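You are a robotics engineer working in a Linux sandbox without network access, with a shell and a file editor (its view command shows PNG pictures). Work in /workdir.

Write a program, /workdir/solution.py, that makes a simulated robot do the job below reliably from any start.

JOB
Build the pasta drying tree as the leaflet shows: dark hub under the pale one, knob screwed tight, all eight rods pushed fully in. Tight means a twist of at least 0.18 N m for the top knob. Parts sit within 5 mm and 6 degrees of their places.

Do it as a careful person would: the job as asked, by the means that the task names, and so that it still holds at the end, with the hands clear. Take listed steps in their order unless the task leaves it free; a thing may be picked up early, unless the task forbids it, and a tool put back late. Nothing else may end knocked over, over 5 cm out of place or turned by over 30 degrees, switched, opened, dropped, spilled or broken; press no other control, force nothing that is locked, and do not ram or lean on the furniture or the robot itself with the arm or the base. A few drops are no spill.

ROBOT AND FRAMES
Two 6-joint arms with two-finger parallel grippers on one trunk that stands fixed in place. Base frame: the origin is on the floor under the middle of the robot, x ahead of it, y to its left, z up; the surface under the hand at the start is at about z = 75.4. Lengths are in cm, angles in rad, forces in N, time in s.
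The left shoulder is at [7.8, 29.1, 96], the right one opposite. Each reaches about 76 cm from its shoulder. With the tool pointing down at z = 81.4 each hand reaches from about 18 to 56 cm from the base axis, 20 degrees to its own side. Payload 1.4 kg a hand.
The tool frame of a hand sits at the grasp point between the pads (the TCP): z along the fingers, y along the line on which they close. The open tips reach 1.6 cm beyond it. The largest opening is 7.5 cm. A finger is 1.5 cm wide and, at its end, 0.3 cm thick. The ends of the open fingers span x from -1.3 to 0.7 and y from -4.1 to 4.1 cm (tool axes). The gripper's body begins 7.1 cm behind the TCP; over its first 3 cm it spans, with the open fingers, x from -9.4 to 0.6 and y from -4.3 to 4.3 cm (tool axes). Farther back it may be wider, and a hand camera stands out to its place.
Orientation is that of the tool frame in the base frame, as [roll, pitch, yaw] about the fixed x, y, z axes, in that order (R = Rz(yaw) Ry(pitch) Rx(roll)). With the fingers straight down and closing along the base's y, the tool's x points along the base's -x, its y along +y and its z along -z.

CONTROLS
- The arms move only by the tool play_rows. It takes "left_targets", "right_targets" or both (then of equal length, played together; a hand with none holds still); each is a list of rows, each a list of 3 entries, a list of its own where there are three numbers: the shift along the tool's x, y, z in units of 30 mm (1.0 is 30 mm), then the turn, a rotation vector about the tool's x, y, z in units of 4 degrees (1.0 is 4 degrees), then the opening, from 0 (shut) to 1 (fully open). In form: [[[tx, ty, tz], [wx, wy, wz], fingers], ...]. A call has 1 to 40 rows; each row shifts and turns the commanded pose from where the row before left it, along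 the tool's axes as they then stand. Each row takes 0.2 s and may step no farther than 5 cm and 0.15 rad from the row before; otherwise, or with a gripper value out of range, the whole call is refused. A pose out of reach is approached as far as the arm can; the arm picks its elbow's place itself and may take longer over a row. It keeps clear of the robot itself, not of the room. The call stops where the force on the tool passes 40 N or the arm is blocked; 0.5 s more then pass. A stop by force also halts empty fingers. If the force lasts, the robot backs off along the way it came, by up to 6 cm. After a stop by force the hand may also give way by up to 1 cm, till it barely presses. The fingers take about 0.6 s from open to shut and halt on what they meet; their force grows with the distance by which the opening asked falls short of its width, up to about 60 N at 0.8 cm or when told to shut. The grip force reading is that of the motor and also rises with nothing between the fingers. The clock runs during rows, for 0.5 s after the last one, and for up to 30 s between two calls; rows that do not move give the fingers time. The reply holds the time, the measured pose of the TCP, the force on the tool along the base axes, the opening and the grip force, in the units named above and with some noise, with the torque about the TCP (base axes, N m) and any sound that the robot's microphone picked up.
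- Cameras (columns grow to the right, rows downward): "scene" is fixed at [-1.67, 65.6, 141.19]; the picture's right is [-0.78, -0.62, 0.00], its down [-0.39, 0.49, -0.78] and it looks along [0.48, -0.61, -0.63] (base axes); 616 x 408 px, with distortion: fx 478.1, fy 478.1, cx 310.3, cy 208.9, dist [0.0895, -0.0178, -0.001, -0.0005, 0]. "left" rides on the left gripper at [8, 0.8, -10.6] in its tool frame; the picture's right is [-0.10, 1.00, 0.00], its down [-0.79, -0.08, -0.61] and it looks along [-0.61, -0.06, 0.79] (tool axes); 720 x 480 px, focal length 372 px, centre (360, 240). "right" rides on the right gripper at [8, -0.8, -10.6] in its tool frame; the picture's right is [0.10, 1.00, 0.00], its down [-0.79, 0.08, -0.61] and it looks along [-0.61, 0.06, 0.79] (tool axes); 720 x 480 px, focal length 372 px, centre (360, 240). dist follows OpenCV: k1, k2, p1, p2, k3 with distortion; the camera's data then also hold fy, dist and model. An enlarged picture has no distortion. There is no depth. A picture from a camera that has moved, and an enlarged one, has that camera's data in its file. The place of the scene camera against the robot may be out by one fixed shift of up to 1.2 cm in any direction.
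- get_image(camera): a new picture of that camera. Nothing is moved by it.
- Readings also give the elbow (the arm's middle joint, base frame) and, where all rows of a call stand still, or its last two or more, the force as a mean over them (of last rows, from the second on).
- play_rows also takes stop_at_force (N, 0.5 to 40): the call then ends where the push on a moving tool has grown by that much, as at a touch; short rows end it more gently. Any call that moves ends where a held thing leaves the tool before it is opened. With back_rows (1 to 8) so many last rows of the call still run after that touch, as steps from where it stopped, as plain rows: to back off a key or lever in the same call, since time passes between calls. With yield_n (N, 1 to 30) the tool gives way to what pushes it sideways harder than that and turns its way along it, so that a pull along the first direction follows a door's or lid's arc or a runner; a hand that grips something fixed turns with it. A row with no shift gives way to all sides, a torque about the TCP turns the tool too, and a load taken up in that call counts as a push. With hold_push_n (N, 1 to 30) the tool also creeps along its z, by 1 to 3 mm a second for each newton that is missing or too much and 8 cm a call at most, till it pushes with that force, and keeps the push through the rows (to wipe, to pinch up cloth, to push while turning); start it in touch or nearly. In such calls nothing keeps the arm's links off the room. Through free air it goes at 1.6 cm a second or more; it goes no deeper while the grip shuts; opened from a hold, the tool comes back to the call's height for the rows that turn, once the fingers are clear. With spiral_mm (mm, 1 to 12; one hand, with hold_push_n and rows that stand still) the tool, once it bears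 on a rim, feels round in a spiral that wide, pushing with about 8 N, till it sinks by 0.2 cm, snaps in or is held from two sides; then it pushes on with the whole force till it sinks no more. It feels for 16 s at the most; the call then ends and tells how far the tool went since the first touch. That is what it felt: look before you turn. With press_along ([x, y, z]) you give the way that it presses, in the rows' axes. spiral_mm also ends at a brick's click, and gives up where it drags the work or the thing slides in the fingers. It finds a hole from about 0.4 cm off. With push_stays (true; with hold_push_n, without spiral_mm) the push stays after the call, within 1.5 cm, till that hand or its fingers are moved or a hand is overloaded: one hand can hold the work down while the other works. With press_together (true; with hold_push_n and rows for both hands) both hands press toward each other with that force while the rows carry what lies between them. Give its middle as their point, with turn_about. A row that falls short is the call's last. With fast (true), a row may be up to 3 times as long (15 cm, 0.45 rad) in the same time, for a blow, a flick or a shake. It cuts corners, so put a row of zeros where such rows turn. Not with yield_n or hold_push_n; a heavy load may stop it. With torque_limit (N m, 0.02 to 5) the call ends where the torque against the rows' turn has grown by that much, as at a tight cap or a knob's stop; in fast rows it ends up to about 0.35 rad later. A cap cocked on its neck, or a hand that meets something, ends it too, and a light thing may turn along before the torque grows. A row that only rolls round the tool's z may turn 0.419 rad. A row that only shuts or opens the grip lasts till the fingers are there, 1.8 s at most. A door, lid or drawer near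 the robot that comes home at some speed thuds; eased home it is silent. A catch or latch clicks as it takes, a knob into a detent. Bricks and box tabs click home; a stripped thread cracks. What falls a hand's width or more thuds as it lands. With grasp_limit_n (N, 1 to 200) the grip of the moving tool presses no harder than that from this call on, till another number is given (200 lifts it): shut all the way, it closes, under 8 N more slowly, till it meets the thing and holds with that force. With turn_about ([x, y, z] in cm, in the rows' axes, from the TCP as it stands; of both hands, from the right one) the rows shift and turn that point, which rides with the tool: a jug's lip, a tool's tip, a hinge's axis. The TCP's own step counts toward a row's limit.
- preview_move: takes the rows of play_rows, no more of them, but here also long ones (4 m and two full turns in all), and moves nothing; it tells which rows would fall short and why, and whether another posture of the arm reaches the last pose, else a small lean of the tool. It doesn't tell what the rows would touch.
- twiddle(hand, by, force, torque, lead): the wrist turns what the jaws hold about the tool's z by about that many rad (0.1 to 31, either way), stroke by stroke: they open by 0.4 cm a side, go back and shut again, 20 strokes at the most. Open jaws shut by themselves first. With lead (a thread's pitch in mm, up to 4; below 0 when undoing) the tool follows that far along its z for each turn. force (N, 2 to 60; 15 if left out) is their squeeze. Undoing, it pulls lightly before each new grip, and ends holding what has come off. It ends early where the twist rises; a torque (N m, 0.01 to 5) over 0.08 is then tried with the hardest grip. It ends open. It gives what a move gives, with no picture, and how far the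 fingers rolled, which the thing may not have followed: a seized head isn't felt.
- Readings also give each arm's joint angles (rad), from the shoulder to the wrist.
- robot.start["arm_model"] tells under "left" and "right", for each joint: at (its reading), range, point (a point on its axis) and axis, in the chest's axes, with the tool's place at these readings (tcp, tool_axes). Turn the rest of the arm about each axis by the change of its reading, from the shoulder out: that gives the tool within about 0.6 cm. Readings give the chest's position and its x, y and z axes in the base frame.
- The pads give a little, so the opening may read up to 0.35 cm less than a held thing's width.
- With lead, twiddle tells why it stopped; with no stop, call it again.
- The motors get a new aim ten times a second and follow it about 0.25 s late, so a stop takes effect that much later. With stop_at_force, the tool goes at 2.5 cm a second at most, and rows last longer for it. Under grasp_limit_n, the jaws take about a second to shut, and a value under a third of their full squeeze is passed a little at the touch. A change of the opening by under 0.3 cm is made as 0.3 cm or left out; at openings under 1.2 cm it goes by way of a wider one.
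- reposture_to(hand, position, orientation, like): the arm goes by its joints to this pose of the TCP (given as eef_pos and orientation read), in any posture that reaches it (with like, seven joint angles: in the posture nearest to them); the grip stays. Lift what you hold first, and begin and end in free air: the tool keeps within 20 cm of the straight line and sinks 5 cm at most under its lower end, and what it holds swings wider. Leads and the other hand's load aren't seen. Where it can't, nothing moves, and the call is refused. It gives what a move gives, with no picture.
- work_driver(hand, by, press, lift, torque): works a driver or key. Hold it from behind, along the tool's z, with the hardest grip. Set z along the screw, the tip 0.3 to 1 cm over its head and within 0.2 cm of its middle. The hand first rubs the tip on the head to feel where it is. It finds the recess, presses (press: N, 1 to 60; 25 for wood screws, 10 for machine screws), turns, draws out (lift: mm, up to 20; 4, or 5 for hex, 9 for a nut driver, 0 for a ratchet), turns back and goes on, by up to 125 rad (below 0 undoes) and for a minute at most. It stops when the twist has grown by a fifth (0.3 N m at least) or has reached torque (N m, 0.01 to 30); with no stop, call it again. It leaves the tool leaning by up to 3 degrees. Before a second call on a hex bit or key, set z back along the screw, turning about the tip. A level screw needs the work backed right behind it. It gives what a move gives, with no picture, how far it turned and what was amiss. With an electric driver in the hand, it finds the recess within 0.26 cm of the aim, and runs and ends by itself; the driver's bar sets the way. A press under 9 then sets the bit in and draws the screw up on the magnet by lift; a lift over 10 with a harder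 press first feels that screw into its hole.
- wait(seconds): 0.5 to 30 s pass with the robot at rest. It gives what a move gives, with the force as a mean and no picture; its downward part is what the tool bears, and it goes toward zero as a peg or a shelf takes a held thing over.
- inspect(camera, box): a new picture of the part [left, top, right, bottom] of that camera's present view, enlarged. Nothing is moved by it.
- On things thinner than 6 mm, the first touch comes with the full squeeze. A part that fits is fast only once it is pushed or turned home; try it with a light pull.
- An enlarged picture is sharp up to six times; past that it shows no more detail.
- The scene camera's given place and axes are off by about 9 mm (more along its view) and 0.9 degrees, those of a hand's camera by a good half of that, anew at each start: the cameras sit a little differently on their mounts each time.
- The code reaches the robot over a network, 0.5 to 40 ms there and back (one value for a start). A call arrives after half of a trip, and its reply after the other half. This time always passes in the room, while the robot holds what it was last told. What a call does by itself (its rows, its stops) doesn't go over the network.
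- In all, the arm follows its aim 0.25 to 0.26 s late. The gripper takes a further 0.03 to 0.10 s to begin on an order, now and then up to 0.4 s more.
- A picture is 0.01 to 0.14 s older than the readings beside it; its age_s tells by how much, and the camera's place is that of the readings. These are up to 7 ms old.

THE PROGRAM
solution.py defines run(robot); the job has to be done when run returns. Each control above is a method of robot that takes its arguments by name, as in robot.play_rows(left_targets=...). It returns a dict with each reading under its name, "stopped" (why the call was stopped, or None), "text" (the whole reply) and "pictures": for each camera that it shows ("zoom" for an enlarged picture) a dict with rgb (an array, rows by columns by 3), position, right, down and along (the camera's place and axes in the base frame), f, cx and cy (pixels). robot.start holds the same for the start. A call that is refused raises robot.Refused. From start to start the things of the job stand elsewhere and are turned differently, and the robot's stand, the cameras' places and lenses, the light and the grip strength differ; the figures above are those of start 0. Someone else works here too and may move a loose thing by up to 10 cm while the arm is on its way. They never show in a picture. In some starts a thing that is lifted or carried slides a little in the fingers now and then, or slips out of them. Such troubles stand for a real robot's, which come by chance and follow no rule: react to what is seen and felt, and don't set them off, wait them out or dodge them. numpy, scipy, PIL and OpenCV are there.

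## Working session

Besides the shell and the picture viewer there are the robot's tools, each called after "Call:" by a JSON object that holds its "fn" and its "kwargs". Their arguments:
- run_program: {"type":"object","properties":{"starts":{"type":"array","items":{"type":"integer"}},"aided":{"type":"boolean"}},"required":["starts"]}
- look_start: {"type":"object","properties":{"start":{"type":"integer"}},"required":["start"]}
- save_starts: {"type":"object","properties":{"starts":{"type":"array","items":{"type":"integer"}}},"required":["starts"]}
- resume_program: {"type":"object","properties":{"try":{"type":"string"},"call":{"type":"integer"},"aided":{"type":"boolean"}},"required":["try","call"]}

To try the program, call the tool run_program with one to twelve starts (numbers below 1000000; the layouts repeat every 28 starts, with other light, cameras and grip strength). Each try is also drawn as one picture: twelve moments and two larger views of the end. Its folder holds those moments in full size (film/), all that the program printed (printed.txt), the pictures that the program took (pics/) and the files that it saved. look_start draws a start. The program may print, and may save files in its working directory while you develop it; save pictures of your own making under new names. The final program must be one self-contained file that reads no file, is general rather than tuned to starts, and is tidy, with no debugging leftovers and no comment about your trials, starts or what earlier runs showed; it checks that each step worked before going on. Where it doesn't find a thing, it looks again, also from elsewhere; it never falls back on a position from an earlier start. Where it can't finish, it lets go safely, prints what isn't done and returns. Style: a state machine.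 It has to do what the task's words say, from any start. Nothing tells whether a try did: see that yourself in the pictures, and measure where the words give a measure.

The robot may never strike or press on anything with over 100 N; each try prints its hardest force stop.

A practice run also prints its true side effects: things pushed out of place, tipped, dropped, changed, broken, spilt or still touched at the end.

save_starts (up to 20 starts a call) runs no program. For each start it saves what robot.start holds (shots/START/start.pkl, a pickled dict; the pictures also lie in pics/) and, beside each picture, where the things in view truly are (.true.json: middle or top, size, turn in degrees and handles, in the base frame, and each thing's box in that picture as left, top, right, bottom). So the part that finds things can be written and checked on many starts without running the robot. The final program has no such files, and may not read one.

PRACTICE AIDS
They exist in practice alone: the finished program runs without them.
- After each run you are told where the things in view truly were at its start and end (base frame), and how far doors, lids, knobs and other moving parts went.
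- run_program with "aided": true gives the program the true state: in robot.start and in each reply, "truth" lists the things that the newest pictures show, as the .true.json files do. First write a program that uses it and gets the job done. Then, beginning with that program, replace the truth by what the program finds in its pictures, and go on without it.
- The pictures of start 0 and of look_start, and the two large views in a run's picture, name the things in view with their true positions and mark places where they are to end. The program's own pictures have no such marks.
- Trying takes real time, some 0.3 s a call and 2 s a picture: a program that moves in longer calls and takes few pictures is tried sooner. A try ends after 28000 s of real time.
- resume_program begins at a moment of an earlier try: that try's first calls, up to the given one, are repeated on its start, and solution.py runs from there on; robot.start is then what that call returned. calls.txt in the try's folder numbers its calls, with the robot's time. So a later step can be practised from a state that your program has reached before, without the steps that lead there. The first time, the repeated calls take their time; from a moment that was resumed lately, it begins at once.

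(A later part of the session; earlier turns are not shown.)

```bash
cd /workdir && sed -n 520,685p runs/033_start183/calls.txt | cut -c1-170
```

```text
520 972.7 s get_image
521 979.6 s play_rows
522 979.7 s inspect
523 980.2 s inspect
524 983.1 s play_rows
525 983.1 s inspect
526 987.7 s inspect
527 991.6 s play_rows
528 991.6 s inspect
529 996.5 s play_rows
530 998.1 s wait
531 998.8 s reposture_to
532 999.6 s reposture_to
533 1003.8 s play_rows
534 1003.8 s inspect
535 1005.2 s get_image
536 1029.5 s play_rows
537 1030.4 s play_rows
538 1030.5 s get_image
539 1034.5 s play_rows
540 1035.5 s play_rows
541 1036.2 s play_rows
542 1037.1 s play_rows
543 1038.7 s play_rows
544 1044.0 s play_rows
545 1051.9 s play_rows
546 1055.3 s play_rows
547 1055.3 s get_image
548 1059.0 s wait
549 1059.8 s reposture_to
550 1060.5 s reposture_to
551 1061.2 s play_rows
552 1064.6 s play_rows
553 1064.7 s inspect
554 1065.0 s get_image
555 1069.4 s get_image
556 1072.3 s get_image
557 1082.0 s play_rows
558 1082.1 s get_image
559 1082.6 s inspect
560 1087.1 s play_rows
561 1087.1 s get_image
562 1095.6 s play_rows
563 1095.6 s get_image
564 1096.8 s inspect
565 1103.4 s play_rows
566 1106.5 s play_rows
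567 1106.6 s get_image
568 1112.3 s play_rows
569 1113.2 s play_rows
570 1114.4 s play_rows
571 1114.4 s get_image
572 1114.8 s get_image
573 1120.0 s play_rows
574 1120.1 s get_image
575 1120.8 s get_image
576 1122.8 s wait
577 1123.5 s reposture_to
578 1124.2 s reposture_to
579 1128.6 s play_rows
580 1128.7 s inspect
581 1129.0 s get_image
582 1131.5 s get_image
583 1133.3 s wait
584 1134.1 s reposture_to
585 1134.8 s reposture_to
586 1135.6 s play_rows
587 1135.6 s inspect
588 1135.9 s get_image
589 1136.2 s get_image
590 1138.0 s wait
591 1138.7 s reposture_to
592 1139.5 s reposture_to
593 1140.3 s play_rows
594 1140.3 s inspect
595 1148.4 s wait
596 1149.2 s reposture_to
597 1149.9 s reposture_to
598 1150.7 s play_rows
599 1150.7 s inspect
600 1151.0 s get_image
601 1151.3 s get_image
602 1153.0 s wait
603 1153.8 s reposture_to
604 1154.5 s reposture_to
605 1155.2 s play_rows
606 1155.3 s inspect
607 1155.6 s get_image
608 1155.8 s get_image
609 1157.6 s wait
610 1158.3 s reposture_to
611 1159.1 s reposture_to
612 1159.8 s play_rows
613 1159.8 s inspect
614 1160.1 s get_image
615 1160.4 s get_image
616 1162.1 s wait
617 1162.9 s reposture_to
618 1163.6 s reposture_to
619 1164.4 s play_rows
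620 1164.4 s inspect
621 1172.9 s wait
622 1173.6 s reposture_to
623 1174.4 s reposture_to
624 1175.1 s play_rows
625 1175.2 s inspect
626 1175.4 s get_image
627 1175.7 s get_image
628 1177.4 s wait
629 1178.2 s reposture_to
630 1178.9 s reposture_to
631 1179.7 s play_rows
632 1179.7 s inspect
633 1180.0 s get_image
634 1180.3 s get_image
635 1182.0 s wait
636 1182.8 s reposture_to
637 1183.5 s reposture_to
638 1184.2 s play_rows
639 1184.3 s inspect
640 1184.5 s get_image
641 1184.8 s get_image
642 1186.6 s wait
643 1187.3 s reposture_to
644 1188.0 s reposture_to
645 1188.8 s play_rows
646 1188.8 s inspect
647 1196.9 s wait
648 1197.7 s reposture_to
649 1198.4 s reposture_to
650 1199.2 s play_rows
651 1199.2 s inspect
652 1199.5 s get_image
653 1199.7 s get_image
654 1201.5 s wait
655 1202.2 s reposture_to
656 1203.0 s reposture_to
657 1203.7 s play_rows
658 1203.7 s inspect
659 1204.0 s get_image
660 1204.3 s get_image
661 1206.0 s wait
662 1206.8 s reposture_to
663 1207.5 s reposture_to
664 1208.3 s play_rows
665 1208.3 s inspect
666 1208.6 s get_image
667 1210.9 s get_image
668 1212.7 s wait
669 1213.4 s reposture_to
670 1214.1 s reposture_to
671 1214.9 s play_rows
672 1214.9 s inspect
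673 1216.7 s wait
674 1217.5 s reposture_to
675 1218.2 s reposture_to
676 1218.9 s play_rows
677 1223.0 s play_rows
678 1223.0 s get_image
679 1223.2 s get_image
680 1228.0 s play_rows
681 1229.1 s play_rows
682 1229.9 s play_rows
683 1230.8 s play_rows
684 1232.4 s play_rows
685 1235.9 s play_rows
```

```bash
cd /workdir && cat src/f_arm.py
```

```text
# ---------------------------------------------------------------- driving the arms

FRICTION = np.array([0.17, 0.33, 0.25, 0.25, 0.27, 0.2]) * DEG
STIFFNESS = np.array([8000.0, 8000.0, 8000.0, 1000.0, 1000.0, 1000.0])
WIGGLE = (1.5, 1.5, -1.3, -1.3, 0.0)
TREMBLE = (*np.repeat([2.7, -2.2, 1.8, -1.45, 1.15, -0.85, 0.6], 2), 0.0)


class Trouble(Exception):
    """A step did not work."""


def read_posture(reply, side):
    """The joint angles, sharpened by the finer reading of the tool's pose."""
    q = np.delete(reply[side + "_joint angles"], 2)
    T = pose(Rotation.from_euler("xyz", reply[side + "_orientation"]).as_matrix(), reply[side + "_eef_pos"])
    trust = np.array([0.04, 0.04, 0.04, 0.8, 0.8, 0.8])
    J = jacobian(side, q) * trust[:, None]
    return q + np.linalg.solve(J.T @ J + np.eye(6), J.T @ (trust * offset(fk(side, q), T)))


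class Arm(Hand):
    """One arm: what it was last told, how far friction makes its joints trail that, and what it holds."""

    def __init__(self, rig, side):
        super().__init__(rig.belief, side, read_posture(rig.reply, side))
        self.rig, self.aimed, self.opening, self.held = rig, self.q.copy(), 1.0, None
        self.bias = np.zeros(6)
        self.mount = true_mount(side, rig.reply["pictures"][side])
        self.rest = ik(side, pose(aim(0, 25), (27, -31 * SIDE[side], 101)))
        self.aside = self.rest - (55 * DEG, 0, 0, 0, 0, 0)

    def reading(self, name):
        return np.array(self.rig.reply[f"{self.side}_{name}"])

    def balls(self, q, gap=None):
        hand = hand_balls(round(self.gap if gap is None else gap, 1))
        return np.vstack([placed(self.at(q), hand), arm_balls(self.side, q)])

    def bulk(self, q):
        load = [placed(self.at(q) @ self.held.local, self.held.shape.balls)] if self.held else []
        return np.vstack([self.balls(q)] + load)

    def clearance(self, busy=()):
        """The arm's clearance as a function of its posture: from the other arm too, also at its `busy` postures."""
        other = self.rig.other(self)
        balls = np.vstack([other.balls(other.q)] + [other.balls(q, OPENING) for q in busy])
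        read = np.vstack([read_balls(other.side, q) for q in (other.q, *busy)])
        room = self.rig.room([self.held], balls)
        return lambda q: min(room.clearance(self.bulk(q)), own_room(self.side, q) + 1.0,
                             space_between(read_balls(self.side, q), read) + 2.0)

    def rows(self, commands):
        poses = [fk(self.side, q) for q in (self.aimed, *commands)]
        steps = [offset(a, b) for a, b in zip(poses, poses[1:])]
        return [[(d[:3] / 3).tolist(), (d[3:] / (4 * DEG)).tolist(), self.opening] for d in steps]

    def relax(self, done=False):
        """Commands the arm to be where it is, unless the robot has done so by itself."""
        q, T = self.q.copy(), fk(self.side, self.q)
        if not done:
            self.rig.call("reposture_to", hand=self.side, position=T[:3, 3].tolist(), like=np.insert(q, 2, 0).tolist(),
                          orientation=Rotation.from_matrix(T[:3, :3]).as_euler("xyz").tolist())
        self.aimed = q

    def play(self, commands, **options):
        self.rig.play({self: commands}, **options)

    def strain(self, q, force, point, torque=np.zeros(3)):
        """How far the soft joints have to be commanded beyond q to exert a force at a point and a torque (N cm)."""
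        _, points, axes = chain(self.side, self.true_angles(q))
        return (cross(axes, point - apply(self.end_errors()[0], points)) @ force + axes @ torque) / STIFFNESS

    def command(self, q):
        """What holds the arm and its load at q."""
        if self.held is None:
            return q + self.bias
        return q + self.bias + self.strain(q, self.held.kind.weight * UP, apply(self.at(q) @ self.held.local, self.held.kind.middle))

    def led(self, postures):
        """Commands that lead each moving joint by as much as it will trail."""
        lead, last, commands = np.clip(self.aimed - self.command(self.q), -FRICTION, FRICTION), self.q, []
        for q in postures:
            moves = np.abs(q - last) > 0.1 * DEG
            lead, last = np.where(moves, np.sign(q - last) * FRICTION, lead), np.where(moves, q, last)
            commands.append(self.command(last) + lead)
        return commands

    def shaken(self, command, pattern):
        """A tremble about a command, upward first, that frees the joints from friction and hardly moves the TCP."""
        J = fk(self.side, command)[:3, :3] @ jacobian(self.side, command)[:3]
        swing = min((FRICTION * (1, *signs) for signs in itertools.product((1, -1), repeat=5)), key=lambda d: norm(J @ d))
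        return [command + k * math.copysign(1, J[2] @ swing) * swing for k in pattern]

    def paced(self, corners):
        """Rows along straight lines between postures, slow at both ends."""
        rows = [corners[0]]
        for a, b in zip(corners, corners[1:]):
            t, length = 0.0, travel(a, b)
            while t < length:
                speed = np.abs(jacobian(self.side, rows[-1]) @ (b - a) / length)
                step = min(3.6 / norm(speed[:3]), 0.115 / (norm(speed[3:]) + 1e-9), 6.0)
                t = min(length, t + min(step, 1.5 + 0.6 * t, 0.7 + 0.5 * (length - t)))
                rows.append(a + (b - a) * t / length)
        return rows[1:] or corners[-1:]

    def postures(self, poses):
        postures = [self.posture(T) for T in poses]
        if any(q is None for q in postures):
            raise Trouble(f"a place is out of the {self.side} arm's reach")
        return postures

    def slide(self, T, step=1.2):
        """Goes to T in a straight line."""
        self.play(self.led(self.postures(between(self.T, T, step))))

    def settle(self, T, point=(0, 0, 0), within=0.15):
        """Comes to rest at T, till that point of the tool's frame is so near its place."""
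        for _ in range(3):
            *way, q = self.postures(between(self.T, T))
            self.play([self.command(p) for p in way] + self.shaken(self.command(q), TREMBLE))
            if norm(offset(self.T, T)[:3]) > 0.9:
                raise Trouble(f"something is in the {self.side} hand's way")
            self.bias = self.bias + 0.6 * (q - self.q)
            if norm(apply(self.T, point) - apply(T, point)) < within:
                break

    def go(self, goal):
        """Goes to a posture by a way that keeps clear of everything."""
        ways = (route(self.q, goal, self.rest, self.clearance(), margin, self.rig.rng) for margin in (2.0, 1.2))
        corners = next(filter(None, ways), None)
        if corners is None:
            raise Trouble(f"no clear way for the {self.side} arm")
        self.bias = self.bias * math.exp(-travel(self.q, goal) / 20)
        self.play(self.led(self.paced(corners)))

    def retire(self, balls=()):
        """Goes to rest, or farther aside where that would be near something or near these balls."""
        self.go(self.rest if self.rig.room([self.held], balls).clearance(self.bulk(self.rest)) > 5 else self.aside)

    def open_to(self, gap):
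        self.opening = min(1.0, gap / OPENING)
        self.play([self.aimed])

    def shut(self, newtons=200):
        self.opening = 0.0
        self.play([self.aimed], grasp_limit_n=newtons)


class Rig:
    """The robot with its cameras, and the things that it knows of."""

    def __init__(self, robot):
        self.robot, self.reply, self.belief = robot, robot.start, Belief()
        self.rng, self.failures = self.belief.rng, 0
        self.arms = [Arm(self, side) for side in SIDE]
        self.left, self.right = self.arms
        self.tripod = Frame(self.belief, "scene camera")
        self.tripod.put(None, given_pose(robot.start["pictures"]["scene"]), 1.0, 0.7)
        self.surroundings = surroundings_shape()
        self.board = Frame(self.belief, "board", board_shape())
        self.base, self.post = Part(self.belief, "base", BASE), Part(self.belief, "post", POST)
        self.hubs = [Part(self.belief, "dark hub", DARK_HUB), Part(self.belief, "pale hub", PALE_HUB)]
        self.knob = Part(self.belief, "knob", KNOB)
        self.rods = [Part(self.belief, f"rod {k + 1}", ROD) for k in range(8)]
        self.small = [*self.hubs, self.knob]
        self.parts = [self.base, self.post, *self.small, *self.rods]

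    @property
    def things(self):
        return [t for t in (self.board, *self.parts) if t.known]

    def other(self, arm):
        return self.left if arm is self.right else self.right

    def whim(self):
        """A random cost that makes other choices likely once a step has failed."""
        return 0.4 * min(self.failures, 4) * self.rng.random()

    def call(self, control, **arguments):
        try:
            self.reply = getattr(self.robot, control)(**arguments)
        except self.robot.Refused as refusal:
            raise Trouble(f"the robot refused: {refusal}")
        for arm in self.arms:
            arm.turn_to(read_posture(self.reply, arm.side))
            arm.gap = float(arm.reading("finger_gap"))

    def spaced(self, commands):
        """The same commands, with more between them where a row would be too long."""
        tracks = {arm: np.array([arm.aimed, *postures]) for arm, postures in commands.items()}
        steps = np.array([[offset(fk(arm.side, a), fk(arm.side, b)) for a, b in zip(track, track[1:])]
                          for arm, track in tracks.items()])
        counts = np.maximum(norm(steps[..., :3]) / 4.5, norm(steps[..., 3:]) / 0.145).max(0).astype(int) + 1
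        return {arm: [a + (b - a) * (k + 1) / n for a, b, n in zip(track, track[1:], counts) for k in range(n)]
                for arm, track in tracks.items()}

    def play(self, commands, **options):
        """Plays each arm's list of commanded postures, one a row."""
        commands = self.spaced(commands)
        for i in range(0, max(map(len, commands.values())), 40):
            rows = {arm.side + "_targets": arm.rows(postures[i:i + 40]) for arm, postures in commands.items()}
            self.call("play_rows", **rows, **options)
            for arm, postures in commands.items():
                arm.aimed = postures[i:i + 40][-1]
            why = self.reply["stopped"] or ("out of reach" in self.reply["text"] and "a place was out of reach")
            if why:
                for arm in commands:
                    arm.relax("commanded pose is now the measured one" in self.reply["text"])
                raise Trouble(f"a move was cut short: {why}")

    def in_reach(self, commands):
        rows = {arm.side + "_targets": arm.rows(postures) for arm, postures in commands.items()}
        return "fall short" not in self.robot.preview_move(**rows)["text"]

    def clutter(self, but):
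        return Room([(t.shape, t.T) for t in self.things if t is not but])

    def room(self, but, balls=()):
        shapes = [(t.shape, t.T) for t in self.things if t not in but]
        return Room(shapes + [(self.surroundings, self.board.T)] if shapes else [], balls)

    def view(self, arm, picture=None, around=()):
        """A picture from an arm's camera or (None) the scene's, enlarged around some points if given."""
        name = arm.side if arm else "scene"
        frame, mount = (arm, arm.mount) if arm else (self.tripod, np.eye(4))
        if len(around):
            first = self.robot.start["pictures"][name]
            P, size = apply(inv(frame.T @ mount), around), np.array(first["rgb"].shape[1::-1])
            uv = ((first["cx"], first["cy"]) + first["f"] * P[:, :2] / np.maximum(P[:, 2:], 1)).clip(0, size)
            half = size * np.clip(((np.ptp(uv, axis=0) + 30) / size).max(), 0.25, 1) / 2
            middle = ((uv.min(0) + uv.max(0)) / 2).clip(half, size - half)
            picture = self.robot.inspect(camera=name, box=[*map(float, middle - half), *map(float, middle + half)])
            picture = picture["pictures"]["zoom"]
        elif picture is None:
            picture = self.robot.get_image(camera=name)["pictures"][name]
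        return View(picture, frame, mount, self.arms)
```

```bash
cd /workdir && cat src/g_look.py src/k_rods.py
```

```text
# ---------------------------------------------------------------- finding things

BOARD_TONE, TONE_DOUBT = np.array([4.8, -0.17, 0.04]), np.array([0.3, 0.11, 0.035])
SURE, SEEN, LIKELY, MISSED = 0.66, 0.55, 0.45, 0.4
WHOLE_TABLE = (-20, 30, -45, 45)
LOOKOUTS = [(x, y, 0.0) for x in (-6, 16) for y in (-38, -22, -7, 7, 22, 38)]


class Scout(Rig):
    """Keeps the belief true by looking."""

    def rough_boards(self, views):
        """Likely poses of the board, best first: where the pictures are blue, with wood all round."""
        points, blue, out = level(grid(0, 128, -64, 64, 1.0), BOARD_Z), np.zeros(128 * 128, np.float32), []
        for view in views:
            warmth = view.tones(points)[:, 1]
            blue += view.sees(points, []) * (1.0 * (warmth < -0.06) - (warmth > 0.15))
        for yaw in np.arange(-90, 90, 3) * DEG:
            beyond = (np.abs(grid(-46, 47, -46, 47, 1.0) @ rz(yaw)[:2, :2]) - BOARD_HALF).max(1).reshape(93, 93)
            pattern = np.select([beyond < -6, beyond < 0, beyond < 4], [0.3, 1.0, -1.5]).astype(np.float32)
            score = cv2.filter2D(blue.reshape(128, 128), -1, pattern, borderType=cv2.BORDER_CONSTANT)
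            tops = np.flatnonzero(score >= cv2.dilate(score, np.ones((9, 9))))
            out += [(score.flat[i], pose(rz(yaw), points[i])) for i in tops if score.flat[i] > 0.5 * score.max() > 0]
        return [T for _, T in sorted(out, key=lambda pair: -pair[0])]

    def fit_board(self, views, guess):
        """Fits the board, with the rods on their racks and the post in its stand. Returns how many views agree."""
        self.board.put(None, guess, (2.5, 2.5, 0.4), (0.05, 0.05, 3))
        self.post.put(self.board, STAND, 0.05, 0.5)
        for rod, notch in zip(self.rods, NOTCHES):
            rod.put(self.board, notch, (0.02, 0.04, 0.3), 0.15 * rod.kind.turns)
        fitted = []
        for view in views + views:
            if view not in fitted:
                fit = Fit(self.belief, view, self.things)
                fit.search(fit.things, count=5, rounds=3 * bool(fitted))
                if sum(fit.found.values()) > 120 and fit.overall > 0.72:
                    fit.commit()
                    fitted.append(view)
                else:
                    fit.undo()
        return len(fitted)

    def find_board(self, views):
        x, cov = self.belief.x, self.belief.cov
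        for guess in self.rough_boards(views)[:6]:
            self.belief.x, self.belief.cov = x.copy(), cov.copy()
            if self.fit_board(views, guess) == len(views):
                return True
        self.belief.x, self.belief.cov = x, cov
        for thing in self.things:
            thing.anchor = None
        return False

    def examine(self, view, *targets):
        """Fits a picture; what it plainly does not show as believed is left out. Returns the targets seen."""
        fit = Fit(self.belief, view, self.things)
        groups = [[t] for t in targets if t in fit.things]
        support = fit.search(*groups or [fit.things])
        if fit.sought and not fit.clean:
            x, cov, wider = self.belief.x, self.belief.cov.copy(), fit.anew()
            view.frame.loosen(0.5, 0.6)
            carried = [t for t in targets if t.parent in self.arms and t.parent is not view.frame]
            for frame in carried + [t.parent for t in carried]:
                frame.loosen(0.35, 0.4)
            gain = wider.search(fit.things, *groups, rounds=1) - support
            if gain > 3 + 0.04 * sum(fit.sought.values()) or gain > 3 and any(wider.share(t) > fit.share(t) + 0.2 for t in carried):
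                fit = wider
            else:
                self.belief.x, self.belief.cov = x, cov
        shares = {t: fit.share(t) for t in fit.things if fit.sought.get(t, 0) >= 10}
        doubted = [t for t, share in shares.items() if share < MISSED]
        if doubted:
            fit.things, fit.others = [t for t in fit.things if t not in doubted], doubted
            fit.refine((2, 1.2, 1))
        if fit.gain is None or fit.cost > 150:
            fit.undo()
            return []
        fit.commit()
        seen = [t for t in targets if shares.get(t, 0) > SEEN]
        for thing in seen:
            self.place_lengthwise(view, thing)
        return seen

    def place_lengthwise(self, view, thing):
        """Learns from the end of a shaft how far it has slid along its axis, which its flanks do not show."""
        found = thing.shape.shaft and view.shaft_end(thing, self.things)
        if found:
            end, slip, doubt = found
            slide = view.drift(thing, end + slip * UP)[0][:2]
            along = slide[:, thing.slot][:, 2]
            slope, sigma = along @ slide / (along @ along), 0.04 + doubt + 0.7 / norm(along)
            if slip ** 2 > 6 * (self.belief.variance(slope) + sigma ** 2):
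                thing.loosen((0, 0, 2 * abs(slip)), 0)
            self.belief.learn(slope, slip, sigma)

    def likeness(self, view, part, points):
        """How much the picture has the part's colour at these points; the board serves as the measure."""
        if part.kind.colour is None:
            return np.ones(len(points))
        samples = apply(self.board.T, level(grid(-14, 15, -36, 37, 2.0), 0.05))
        samples = samples[view.sees(samples, self.things)]
        measure = np.median(view.tones(samples), axis=0) if len(samples) > 20 else BOARD_TONE
        return np.exp(-0.5 * np.square((view.tones(points) - measure - part.kind.colour) / TONE_DOUBT).sum(1))

    def ground(self, xy):
        """The height of what lies under these places, in the board's frame."""
        z = np.where((np.abs(xy) < BOARD_HALF).all(1), 0.0, -BOARD_THICK)
        return np.where(norm(xy - self.base.local[:2, 3]) < 8.8, 2.6, z) if self.base.known else z

    def leaning(self, part, place, rests):
        """For a small part at a step in the ground: the upright ones of these rests, tipped downhill and raised by the step."""
        around = self.ground(place[:2] + 3.0 * RING) - self.ground(place[None, :2])
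        if part not in self.small or not around.any():
            return []
        tip = rot(27 * DEG * cross(unit(np.r_[around @ RING, 0]), UP))
        return [(tip @ R, max(around.mean(), 0.0) * UP) for R in rests if R[2, 2] > 0.9]

    def set_down(self, part, local):
        """Believes the part to be about there: flat on the ground, unless it may lean on something."""
        part.put(self.board, local, 0.02, 0.1)
        raised = placed(part.T, part.shape.balls) + (0, 0, 1.0, 0.4)
        flat = np.ptp(self.ground(apply(local, part.shape.corners)[:, :2])) == 0 and self.clutter(part).clearance(raised) > 0.3
        if flat or part is self.base:
            part.loosen((0.5, 0.5, 0.03), (0.3, 0.3, 10), part.place)
        else:
            part.loosen(0.5, 12, part.place)

    def candidates(self, view, part, area):
        """Poses on the board or the table at which the part would look much like the picture, best first."""
        xy, board, into, out = grid(*area, 0.35), self.board.T, inv(view.T), []
        ground = self.ground(xy) + (part.kind is ROD) * (np.abs(np.abs(xy) - (6.0, 27.8)) < (2.5, 7.8)).all(1) * (xy[:, 0] < 0)
        for height, rests in itertools.groupby(part.kind.rests, lambda R: np.ptp(part.shape.corners @ R[2]).round(1) / 2):
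            rests, places = list(rests), level(xy, ground + height)
            like = self.likeness(view, part, apply(board, places + (0, 0, 0.5 * height)))
            if part in self.hubs:
                like = cv2.dilate(like.reshape(len(np.unique(xy[:, 0])), -1), np.ones((5, 5))).ravel()
            keep = np.flatnonzero(like > 0.2)
            keep = keep[view.sees(apply(board, places[keep] + (0, 0, height)), self.things)]
            tiles = np.round((xy[keep] - xy.mean(0)) / 3) @ (1000, 1) + ground[keep] / 10
            for tile in np.unique(tiles):
                cells = keep[tiles == tile]
                uv = view.pixels(apply(into @ board, places[cells]))
                centre = norm(uv - uv.mean(0)).argmin()
                turns = [(R, 0.0) for R in rests] + self.leaning(part, places[cells[centre]], rests)
                poses = [pose(R, rise - R @ part.kind.middle) for R, rise in turns]
                outlines = view.outline([(part.shape, board @ moved(T, places[cells[centre]])) for T in poses], self.things, 5.0)
                for T, (_, at, normals) in zip(poses, outlines):
                    if len(at) > 9:
                        score = view.match(at, normals, uv - uv[centre]) / (len(at) + 10) + 0.15 * like[cells]
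                        out.append((score.max(), moved(T, places[cells[score.argmax()]])))
        return [T for _, T in sorted(out, key=lambda pair: -pair[0])]

    def sighting(self, view, part, area, not_at):
        """The best (merit, pose in the board's frame, view) at which a picture shows the part."""
        believed = [inv(self.board.T) @ part.T] if part.known else []
        part.anchor, tried, best = None, [], (0.0, None, view)
        others, room = self.things, self.clutter(part)
        middle = apply(self.board.T, (np.mean(area[:2]), np.mean(area[2:]), 0))
        coarse, tries = (view, 12) if area is WHOLE_TABLE else (view.shrunk(13 * norm(middle - view.T[:3, 3])), 30)
        for T in believed + self.candidates(coarse, part, area):
            place = apply(T, part.kind.middle)
            near = [R for p, R in tried if norm(place - p) < 2]
            if len(tried) > tries + 10:
                break
            if len(near) >= tries or sum(R[2] @ T[2, :3] > 0.9 for R in near) >= tries / 3 or any(norm(place - p) < 2 for p in not_at):
                continue
            self.set_down(part, T)
            if room.clearance(placed(part.T, part.shape.balls)) < -1.0:
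                continue
            tried.append((place, T[:3, :3]))
            rough, fit = Fit(self.belief, coarse, [part], others), Fit(self.belief, view, [part], others)
            rough.refine((4, 2.5, 1.5))
            fit.refine((2, 1.2, 1))
            merit = self.merit(fit, part, room)
            if merit > best[0] and (not part.shape.shaft or view.shaft_end(part, others)):
                best = (merit, part.local, view)
            fit.undo()
        part.anchor = None
        return best

    def merit(self, fit, part, room):
        """The share of a part's edges that a fit has found, less for an odd colour, for leaning and for lying in something."""
        balls = placed(part.T, part.shape.balls)
        likeness, clearance = self.likeness(fit.view, part, balls[:, :3]).mean(), room.clearance(balls)
        if likeness < 0.15 or clearance < -0.6:
            return 0.0
        odd = 0.3 * max(0.3 - likeness, 0) + 0.25 * max(-0.15 - clearance, 0) + 0.07 * (0.2 < abs(part.T[2, 2]) < 0.98)
        return fit.found.get(part, 0) / (fit.sought.get(part, 0) + 7) - 0.005 * fit.cost - odd

    def spot(self, views, part, bar=LIKELY, area=WHOLE_TABLE, not_at=()):
        """Seeks a part in an area (x, x, y, y) of the board's frame. Returns whether some picture shows it that well."""
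        merit, local, view = max((self.sighting(view, part, area, not_at) for view in views), key=lambda found: found[0])
        if merit > bar:
            self.set_down(part, local)
            self.examine(view, part)
        return part.known

    def look(self, arm, *targets, around=None):
        """Examines a picture that is enlarged around these points, or else around the targets."""
        if around is None:
            around = [corner for t in targets for corner in apply(t.T, 1.2 * t.shape.corners)]
        return self.examine(self.view(arm, around=around), *targets)

    def vantage(self, arm, points, distance, dip=50, but=(), busy=(), across=np.zeros(3)):
        """A posture from which the arm's camera sees these points well, looking down by about `dip` degrees."""
        middle, clearance, now, options = points.mean(0), arm.clearance(busy), arm.q, []
        ahead = math.atan2(*(middle - arm.foot[:3, 3])[1::-1]) / DEG
        ray = np.array([0.0, -math.sin(17 * DEG), math.cos(17 * DEG)])
        for turn, more, farther, roll in itertools.product(range(-75, 76, 15), range(-50, 31, 10), (0, 4, 9, 16), (0, -35, 35)):
            R = rz((ahead + turn) * DEG) @ ry((dip + more + 90) * DEG) @ rz((90 + roll) * DEG) @ rx(-17 * DEG)
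            T = pose(R, middle - R @ ray * (distance + farther)) @ inv(arm.mount)
            cost = (turn / 60) ** 2 + (more / 20) ** 2 + farther / 6 + abs(roll) / 60 + 4 * (R @ ray @ across) ** 2
            if all(norm(T[:3, 3] - tried) > 7 for tried in but):
                options.append((cost + self.whim(), T))
        best, things = (np.inf, None), self.things
        for cost, T in sorted(options, key=lambda option: option[0]):
            q = arm.posture(T, 0.06) if cost < best[0] else None
            if q is not None and clearance(q) > 2.0:
                arm.q = q
                view = View(self.robot.start["pictures"][arm.side], arm, arm.mount, self.arms)
                toward = points + 0.1 * (view.T[:3, 3] - points)
                best = min(best, (cost + 8 * (1 - view.sees(toward, things).mean()), q), key=lambda pair: pair[0])
                arm.q = now
        if best[1] is None:
            raise Trouble(f"the {arm.side} camera has no place to look from")
        return best[1]

    def watch(self, points, distance, dip, **wishes):
        """Brings the camera that is best placed for it to look at these points; returns its arm."""
        for arm in sorted(self.arms, key=lambda a: (a.held is not None, norm(points.mean(0) - a.foot[:3, 3]))):
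            with contextlib.suppress(Trouble):
                self.make_way(arm, level(points, 8.0))
                arm.go(self.vantage(arm, points, distance, dip, **wishes))
                return arm
        raise Trouble("no camera has a place to look from")

    def make_way(self, arm, balls):
        """Sends the other arm away if it is idle and near these balls."""
        other = self.other(arm)
        if other.opening > 0 and space_between(other.balls(other.q), balls) < 5:
            other.retire(balls)

    def confirm(self, part):
        """Finds a loose part anew from nearby, which also shows how it is turned."""
        x, y, _ = part.place
        middle = apply(part.T, COLLAR_TOP * UP if part is self.base else part.kind.middle)
        points = apply(part.T, part.shape.balls[:, :3]) if part.shape.shaft else middle + box(-2, 2, -2, 2, -1, 1)
        arm = self.watch(points, 30 if part is self.post else 21, 60)
        self.look(arm)
        around = np.vstack([points, middle + box(-4, 4, -4, 4, -2, 2)])
        bar = SURE - 0.02 * min(self.failures, 4)
        return self.spot([self.view(arm, around=around)], part, bar, (x - 3, x + 3, y - 3, y + 3))

    def seek(self, part):
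        """Finds a loose part from nearby: where it is believed to be, else wherever a picture suggests it."""
        part.last, wrong = part.T if part.known else part.last, []
        last = np.zeros(3) if part.last is None else apply(inv(self.board.T) @ part.last, part.kind.middle)
        for place in [None] * part.known + [*self.arms, None, *sorted(LOOKOUTS, key=lambda p: norm(p - last))]:
            try:
                if not part.known:
                    view = self.view(self.lookout(place) if type(place) is tuple else place)
                    self.examine(view)
                    self.spot([view], part, not_at=wrong)
                if part.known:
                    wrong.append(part.place)
                    if self.confirm(part):
                        return
            except Trouble:
                part.anchor = None
        raise Trouble(f"the {part.name} is nowhere to be seen")

    def check_stand(self):
        """Looks whether the post is in its stand."""
        self.post.put(self.board, STAND, 0.15, 1.5)
        if not self.look(self.watch(apply(self.post.T, self.post.shape.balls[:, :3]), 35, 30), self.post):
            self.post.lose()

    def lookout(self, place):
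        return self.watch(apply(self.board.T, place + box(-5, 5, -5, 5, 0, 1)), 30, 65)


# ---------------------------------------------------------------- pressing the rods in

HOLES = [pose(rz(k * 90 * DEG)) @ pose(ry(90 * DEG), (HUB_HALF - HOLE_DEPTH + ROD_HALF, 0, 0)) for k in range(4)]
LEAST_PUSH, USUAL_PUSH, MOST_PUSH = 14, 18, 26
UNREAD_GIVE, FINGERTIP_GRIP, ROD_FACETS = 0.045, 1.05, 12


class Socket(Station):
    """A rod's hole. A grip there has to bear the push, and to leave the other hand room to hold the knob against it."""

    def __init__(self, rig, rod, T, lift):
        super().__init__(rig, rod, T, lift)
        self.push = -T[:3, 2], apply(T, rod.kind.tip)
        self.counter = T[:3, 2] * rod.host.seat[2, 3] / rig.knob.seat[2, 3], rig.knob.T[:3, 3]
        self.braces = {arm: sorted(self.knob_holds(rig.other(arm)), key=lambda brace: brace[0]) for arm in rig.arms}

    def burden(self, arm, q, load):
        """What it costs to exert a (force, point) load for each newton of push, and the posture to command for it."""
        wind = arm.strain(q, *load)
        return np.abs(wind).max() / DEG + cramp(q + USUAL_PUSH * wind) / 2, q + USUAL_PUSH * wind

    def knob_holds(self, holder):
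        """For each way to hold the knob: its cost, its grip, the arm's bulk and its bulk as commanded."""
        knob, gap = self.rig.knob, jaw_gap(self.rig.knob)
        room = self.rig.room([self.part, knob], placed(self.T, self.part.shape.balls))
        for grip in itertools.starmap(knob_grip, itertools.product(range(0, 360, 6), range(46, 92, 9))):
            poses = [knob.T @ grip, knob.T @ grip @ shift(z=-STANDOFF)]
            cost = ease(holder, room, poses, gap) + self.rig.whim()
            if cost < np.inf:
                postures = holder.postures(poses)
                burden, wound = self.burden(holder, postures[0], self.counter)
                bulk = np.vstack([holder.balls(q, gap) for q in postures])
                yield cost + burden, (grip, bulk, read_balls(holder.side, wound))

    def brace(self, arm, q):
        """The best (cost, grip) by which the other hand holds the knob while this arm pushes at q."""
        bulk, read = arm.balls(q, jaw_gap(self.part)), read_balls(arm.side, self.burden(arm, q, self.push)[1])

        def whole_cost(cost, option):
            grip, other_bulk, other_read = option
            space = min(space_between(read, other_read) + 0.5, space_between(bulk, other_bulk) - 1.5)
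            return (cost + 0.4 * max(0.0, 2.0 - space), grip) if space > 0 else NOTHING
        return cheapest(self.braces[arm], whole_cost)

    def toll(self, arm, tool, q):
        """The burden of both arms, and a price for a rod whose facets would stand askew to those of the hole."""
        askew = math.sin(ROD_FACETS / 2 * math.asin(np.clip(tool[2, 1], -1, 1))) ** 2
        return self.burden(arm, q, self.push)[0] + self.braces[arm][0][0] + askew if self.braces[arm] else np.inf

    def cost(self, arm, tool):
        cost = super().cost(arm, tool) if norm(apply(inv(self.T), tool[:3, 3])[:2]) < FINGERTIP_GRIP else np.inf
        return cost + self.brace(arm, arm.posture(tool))[0] - self.braces[arm][0][0] if cost < np.inf else cost


class Presser(Screwer):
    """Presses a rod home while the other hand holds the knob, since the tree would tip under the push."""

    push_limit = USUAL_PUSH

    def target(self, part):
        sort = Socket if part.kind is ROD else Station
        return sort(self, part, part.home, part.home[:3, 2] * (part.depth + HOVER))

    def next_rod(self):
        """Gives a loose rod the next hole: those of the dark hub first, far ones before near ones."""
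        used = [rod for rod in self.rods if rod.fitted]
        hub = self.hubs[len(used) // 4]
        holes = [T for T in HOLES if not any(rod.host is hub and np.array_equal(rod.seat, T) for rod in used)]
        hole = max(holes, key=lambda T: (hub.T @ T)[0, 2])
        loose = {rod: rod.T[1, 3] - hub.T[1, 3] if rod.known else 0.0 for rod in self.rods if rod not in used}
        side = (hub.T @ hole)[1, 2] + 0.2 * np.sign(list(loose.values())).sum()
        rod = min(loose, key=lambda rod: (loose[rod] * side <= 0, abs(loose[rod])))
        rod.assign(hub, hole, HOLE_DEPTH)
        return rod

    def squeeze(self, arm, rod, socket):
        """Pushes harder and harder, against the other hand, till the rod is home. Returns how far out it stays."""
        holder = self.other(arm)
        held, start, force, left = holder.q.copy(), holder.T[:3, 3], 0, np.inf

        def ramp(end, rows):
            q, = arm.postures([self.tool_for(rod, rod.height - 0.2 * (end > 0))])
            forces = [*np.linspace(force, end, rows + 1)[1:], end, end]
            return {a: [a.command(p) + f * a.strain(p, *load) for f in forces]
                    for a, p, load in ((arm, q, socket.push), (holder, held, socket.counter))}

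        while force < self.push_limit and self.in_reach(ramp(force + 2, 3)):
            self.play(ramp(force + 2, 3))
            force, before, yielded = force + 2, left, holder.T[:3, 3] - start
            left = rod.height + yielded @ socket.push[0] + UNREAD_GIVE * force
            if norm(yielded) > 1.8 or force >= LEAST_PUSH + 6 * self.failures and left < 0.4 and before - left < 0.08:
                break
        self.play(ramp(0, force // 2 + 2))
        return left

    def press(self, arm, rod):
        holder, socket = self.other(arm), self.target(rod)
        _, grip = socket.brace(arm, arm.postures([self.tool_for(rod, 0.0)])[0])
        if grip is None:
            raise Trouble("the other hand has no room to hold the knob")
        self.feed(arm, rod, 1.5, 0.5, rod.depth, until=0.75)
        self.sway(1.5)
        self.reach_for_knob(holder, grip)
        self.clasp(holder, self.knob, grip)
        self.sway()
        self.see_top(holder)
        left = self.squeeze(arm, rod, socket)
        if left > 0.4:
            self.push_limit = MOST_PUSH
        if left > 1.2:
            self.back_out(arm, rod)
            raise Trouble(f"the {rod.name} does not go into its hole")
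        self.let_go(holder, jaw_gap(self.knob))
        self.release(arm, rod.host, 0.1, 1)
        self.draw_back(holder)
```

```bash
cd /workdir && ls runs/033_start183/pics | grep png | tail -75 | tr '\n' ' '; ls runs/033_start183/film
```

```text
515_left.png 516_zoom.png 517_zoom.png 519_zoom.png 521_left.png 522_zoom.png 523_zoom.png 533_right.png 536_right.png 561_zoom.png 564_left.png 569_left.png 571_left.png 573_zoom.png 574_zoom.png 576_zoom.png 577_zoom.png 579_zoom.png 586_zoom.png 587_left.png 590_left.png 600_right.png 606_zoom.png 607_left.png 608_right.png 609_scene.png 611_left.png 612_zoom.png 614_right.png 616_right.png 617_zoom.png 620_right.png 624_right.png 625_right.png 627_right.png 628_right.png 633_zoom.png 634_right.png 636_right.png 641_zoom.png 642_right.png 643_right.png 648_zoom.png 653_zoom.png 654_right.png 655_right.png 660_zoom.png 661_right.png 662_right.png 667_zoom.png 668_right.png 669_right.png 674_zoom.png 679_zoom.png 680_right.png 681_right.png 686_zoom.png 687_right.png 688_right.png 693_zoom.png 694_right.png 695_right.png 701_zoom.png 706_zoom.png 707_right.png 708_right.png 713_zoom.png 714_right.png 715_right.png 720_zoom.png 721_right.png 722_right.png 727_zoom.png 733_right.png 734_right.png 00_0s.png
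01_57s.png
02_102s.png
03_143s.png
04_205s.png
05_288s.png
06_448s.png
07_618s.png
08_806s.png
09_948s.png
10_1072s.png
11_1236s.png
```

```bash
cd /workdir && cat > /tmp/sheet.py <<'E'
import sys, cv2, numpy as np, glob
run=sys.argv[1]; names=sys.argv[2:]
ims=[]
for n in names:
    f=glob.glob(f'/workdir/runs/{run}/pics/{int(n):03d}_*.png')[0]
    im=cv2.resize(cv2.imread(f),(480,320)); cv2.putText(im,f.split('/')[-1],(5,18),0,0.6,(0,255,255),2); ims.append(im)
while len(ims)%3: ims.append(np.zeros_like(ims[0]))
cv2.imwrite('/tmp/a.jpg',np.vstack([np.hstack(ims[i:i+3]) for i in range(0,len(ims),3)]),[cv2.IMWRITE_JPEG_QUALITY,85])
E
python3 /tmp/sheet.py 033_start183 569 571 573 574 576 577 579 586 587 590 600 607
```

```text
(no output)
```

View /tmp/a.jpg

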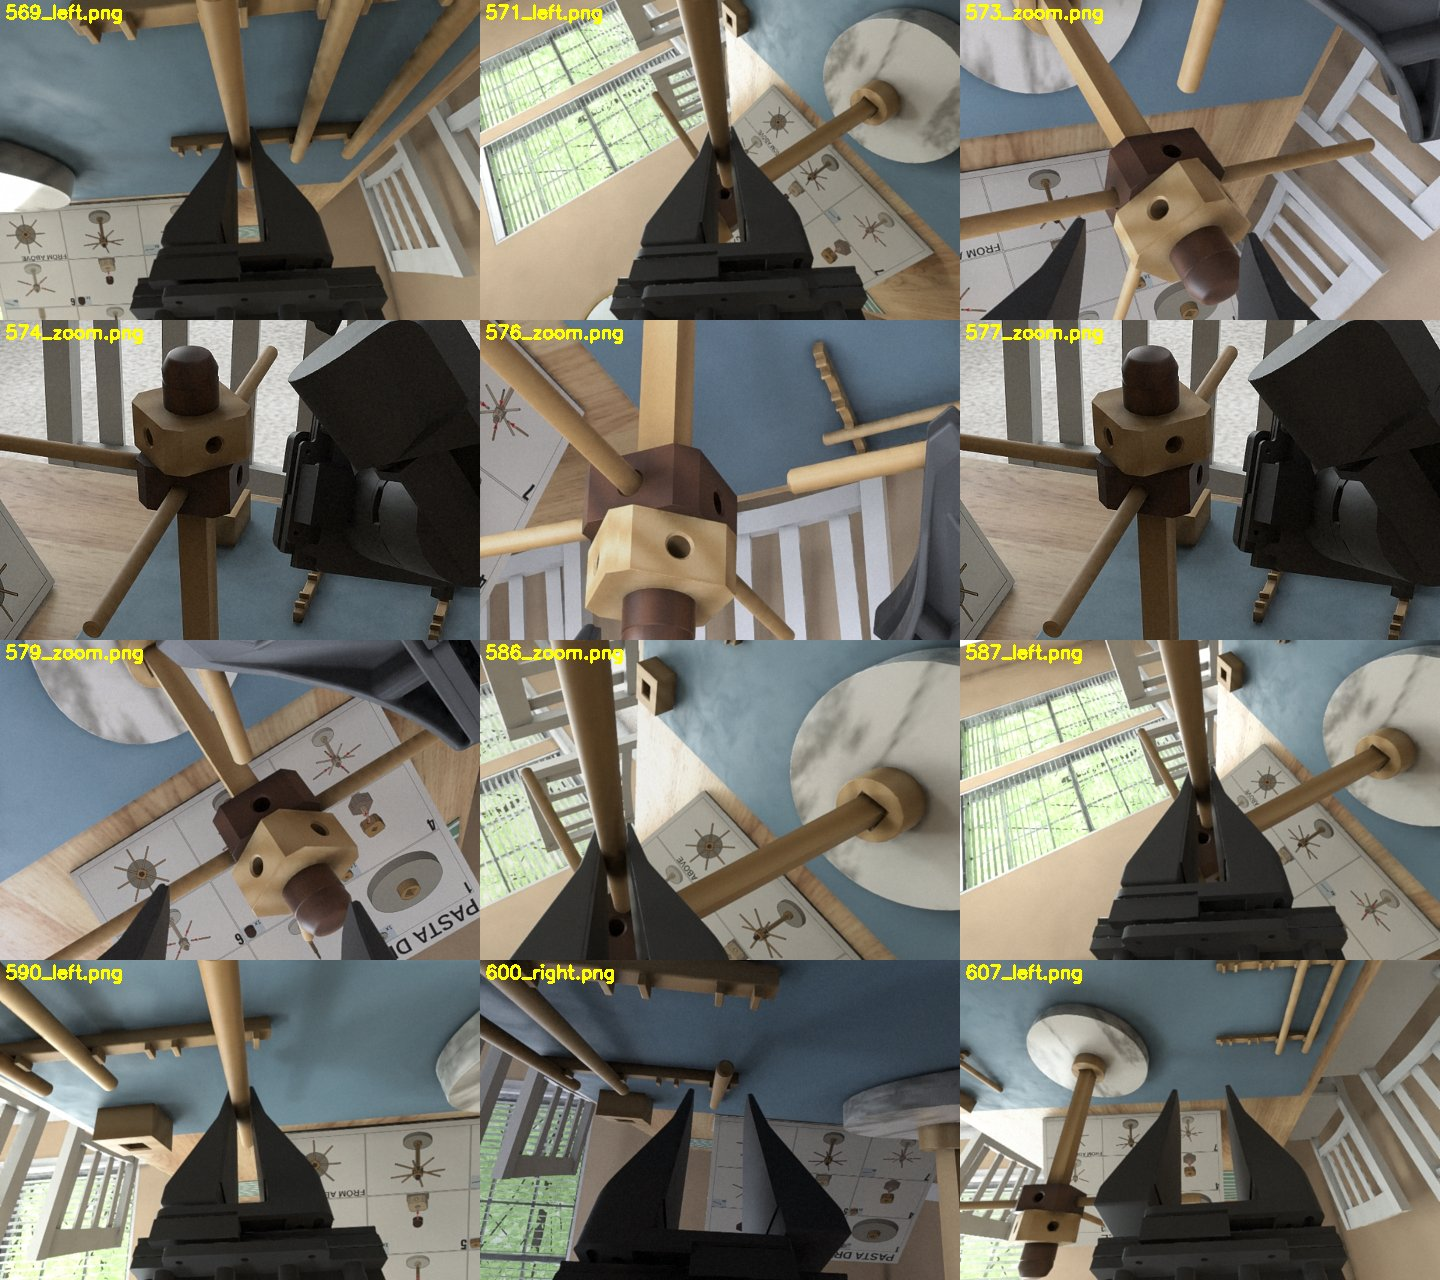

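```bash
cd /workdir && python3 /tmp/sheet.py 033_start183 590 600 606 608 609 611 612 614 616 617 620 624 625 627 628 633 733 734
```

```text
(no output)
```

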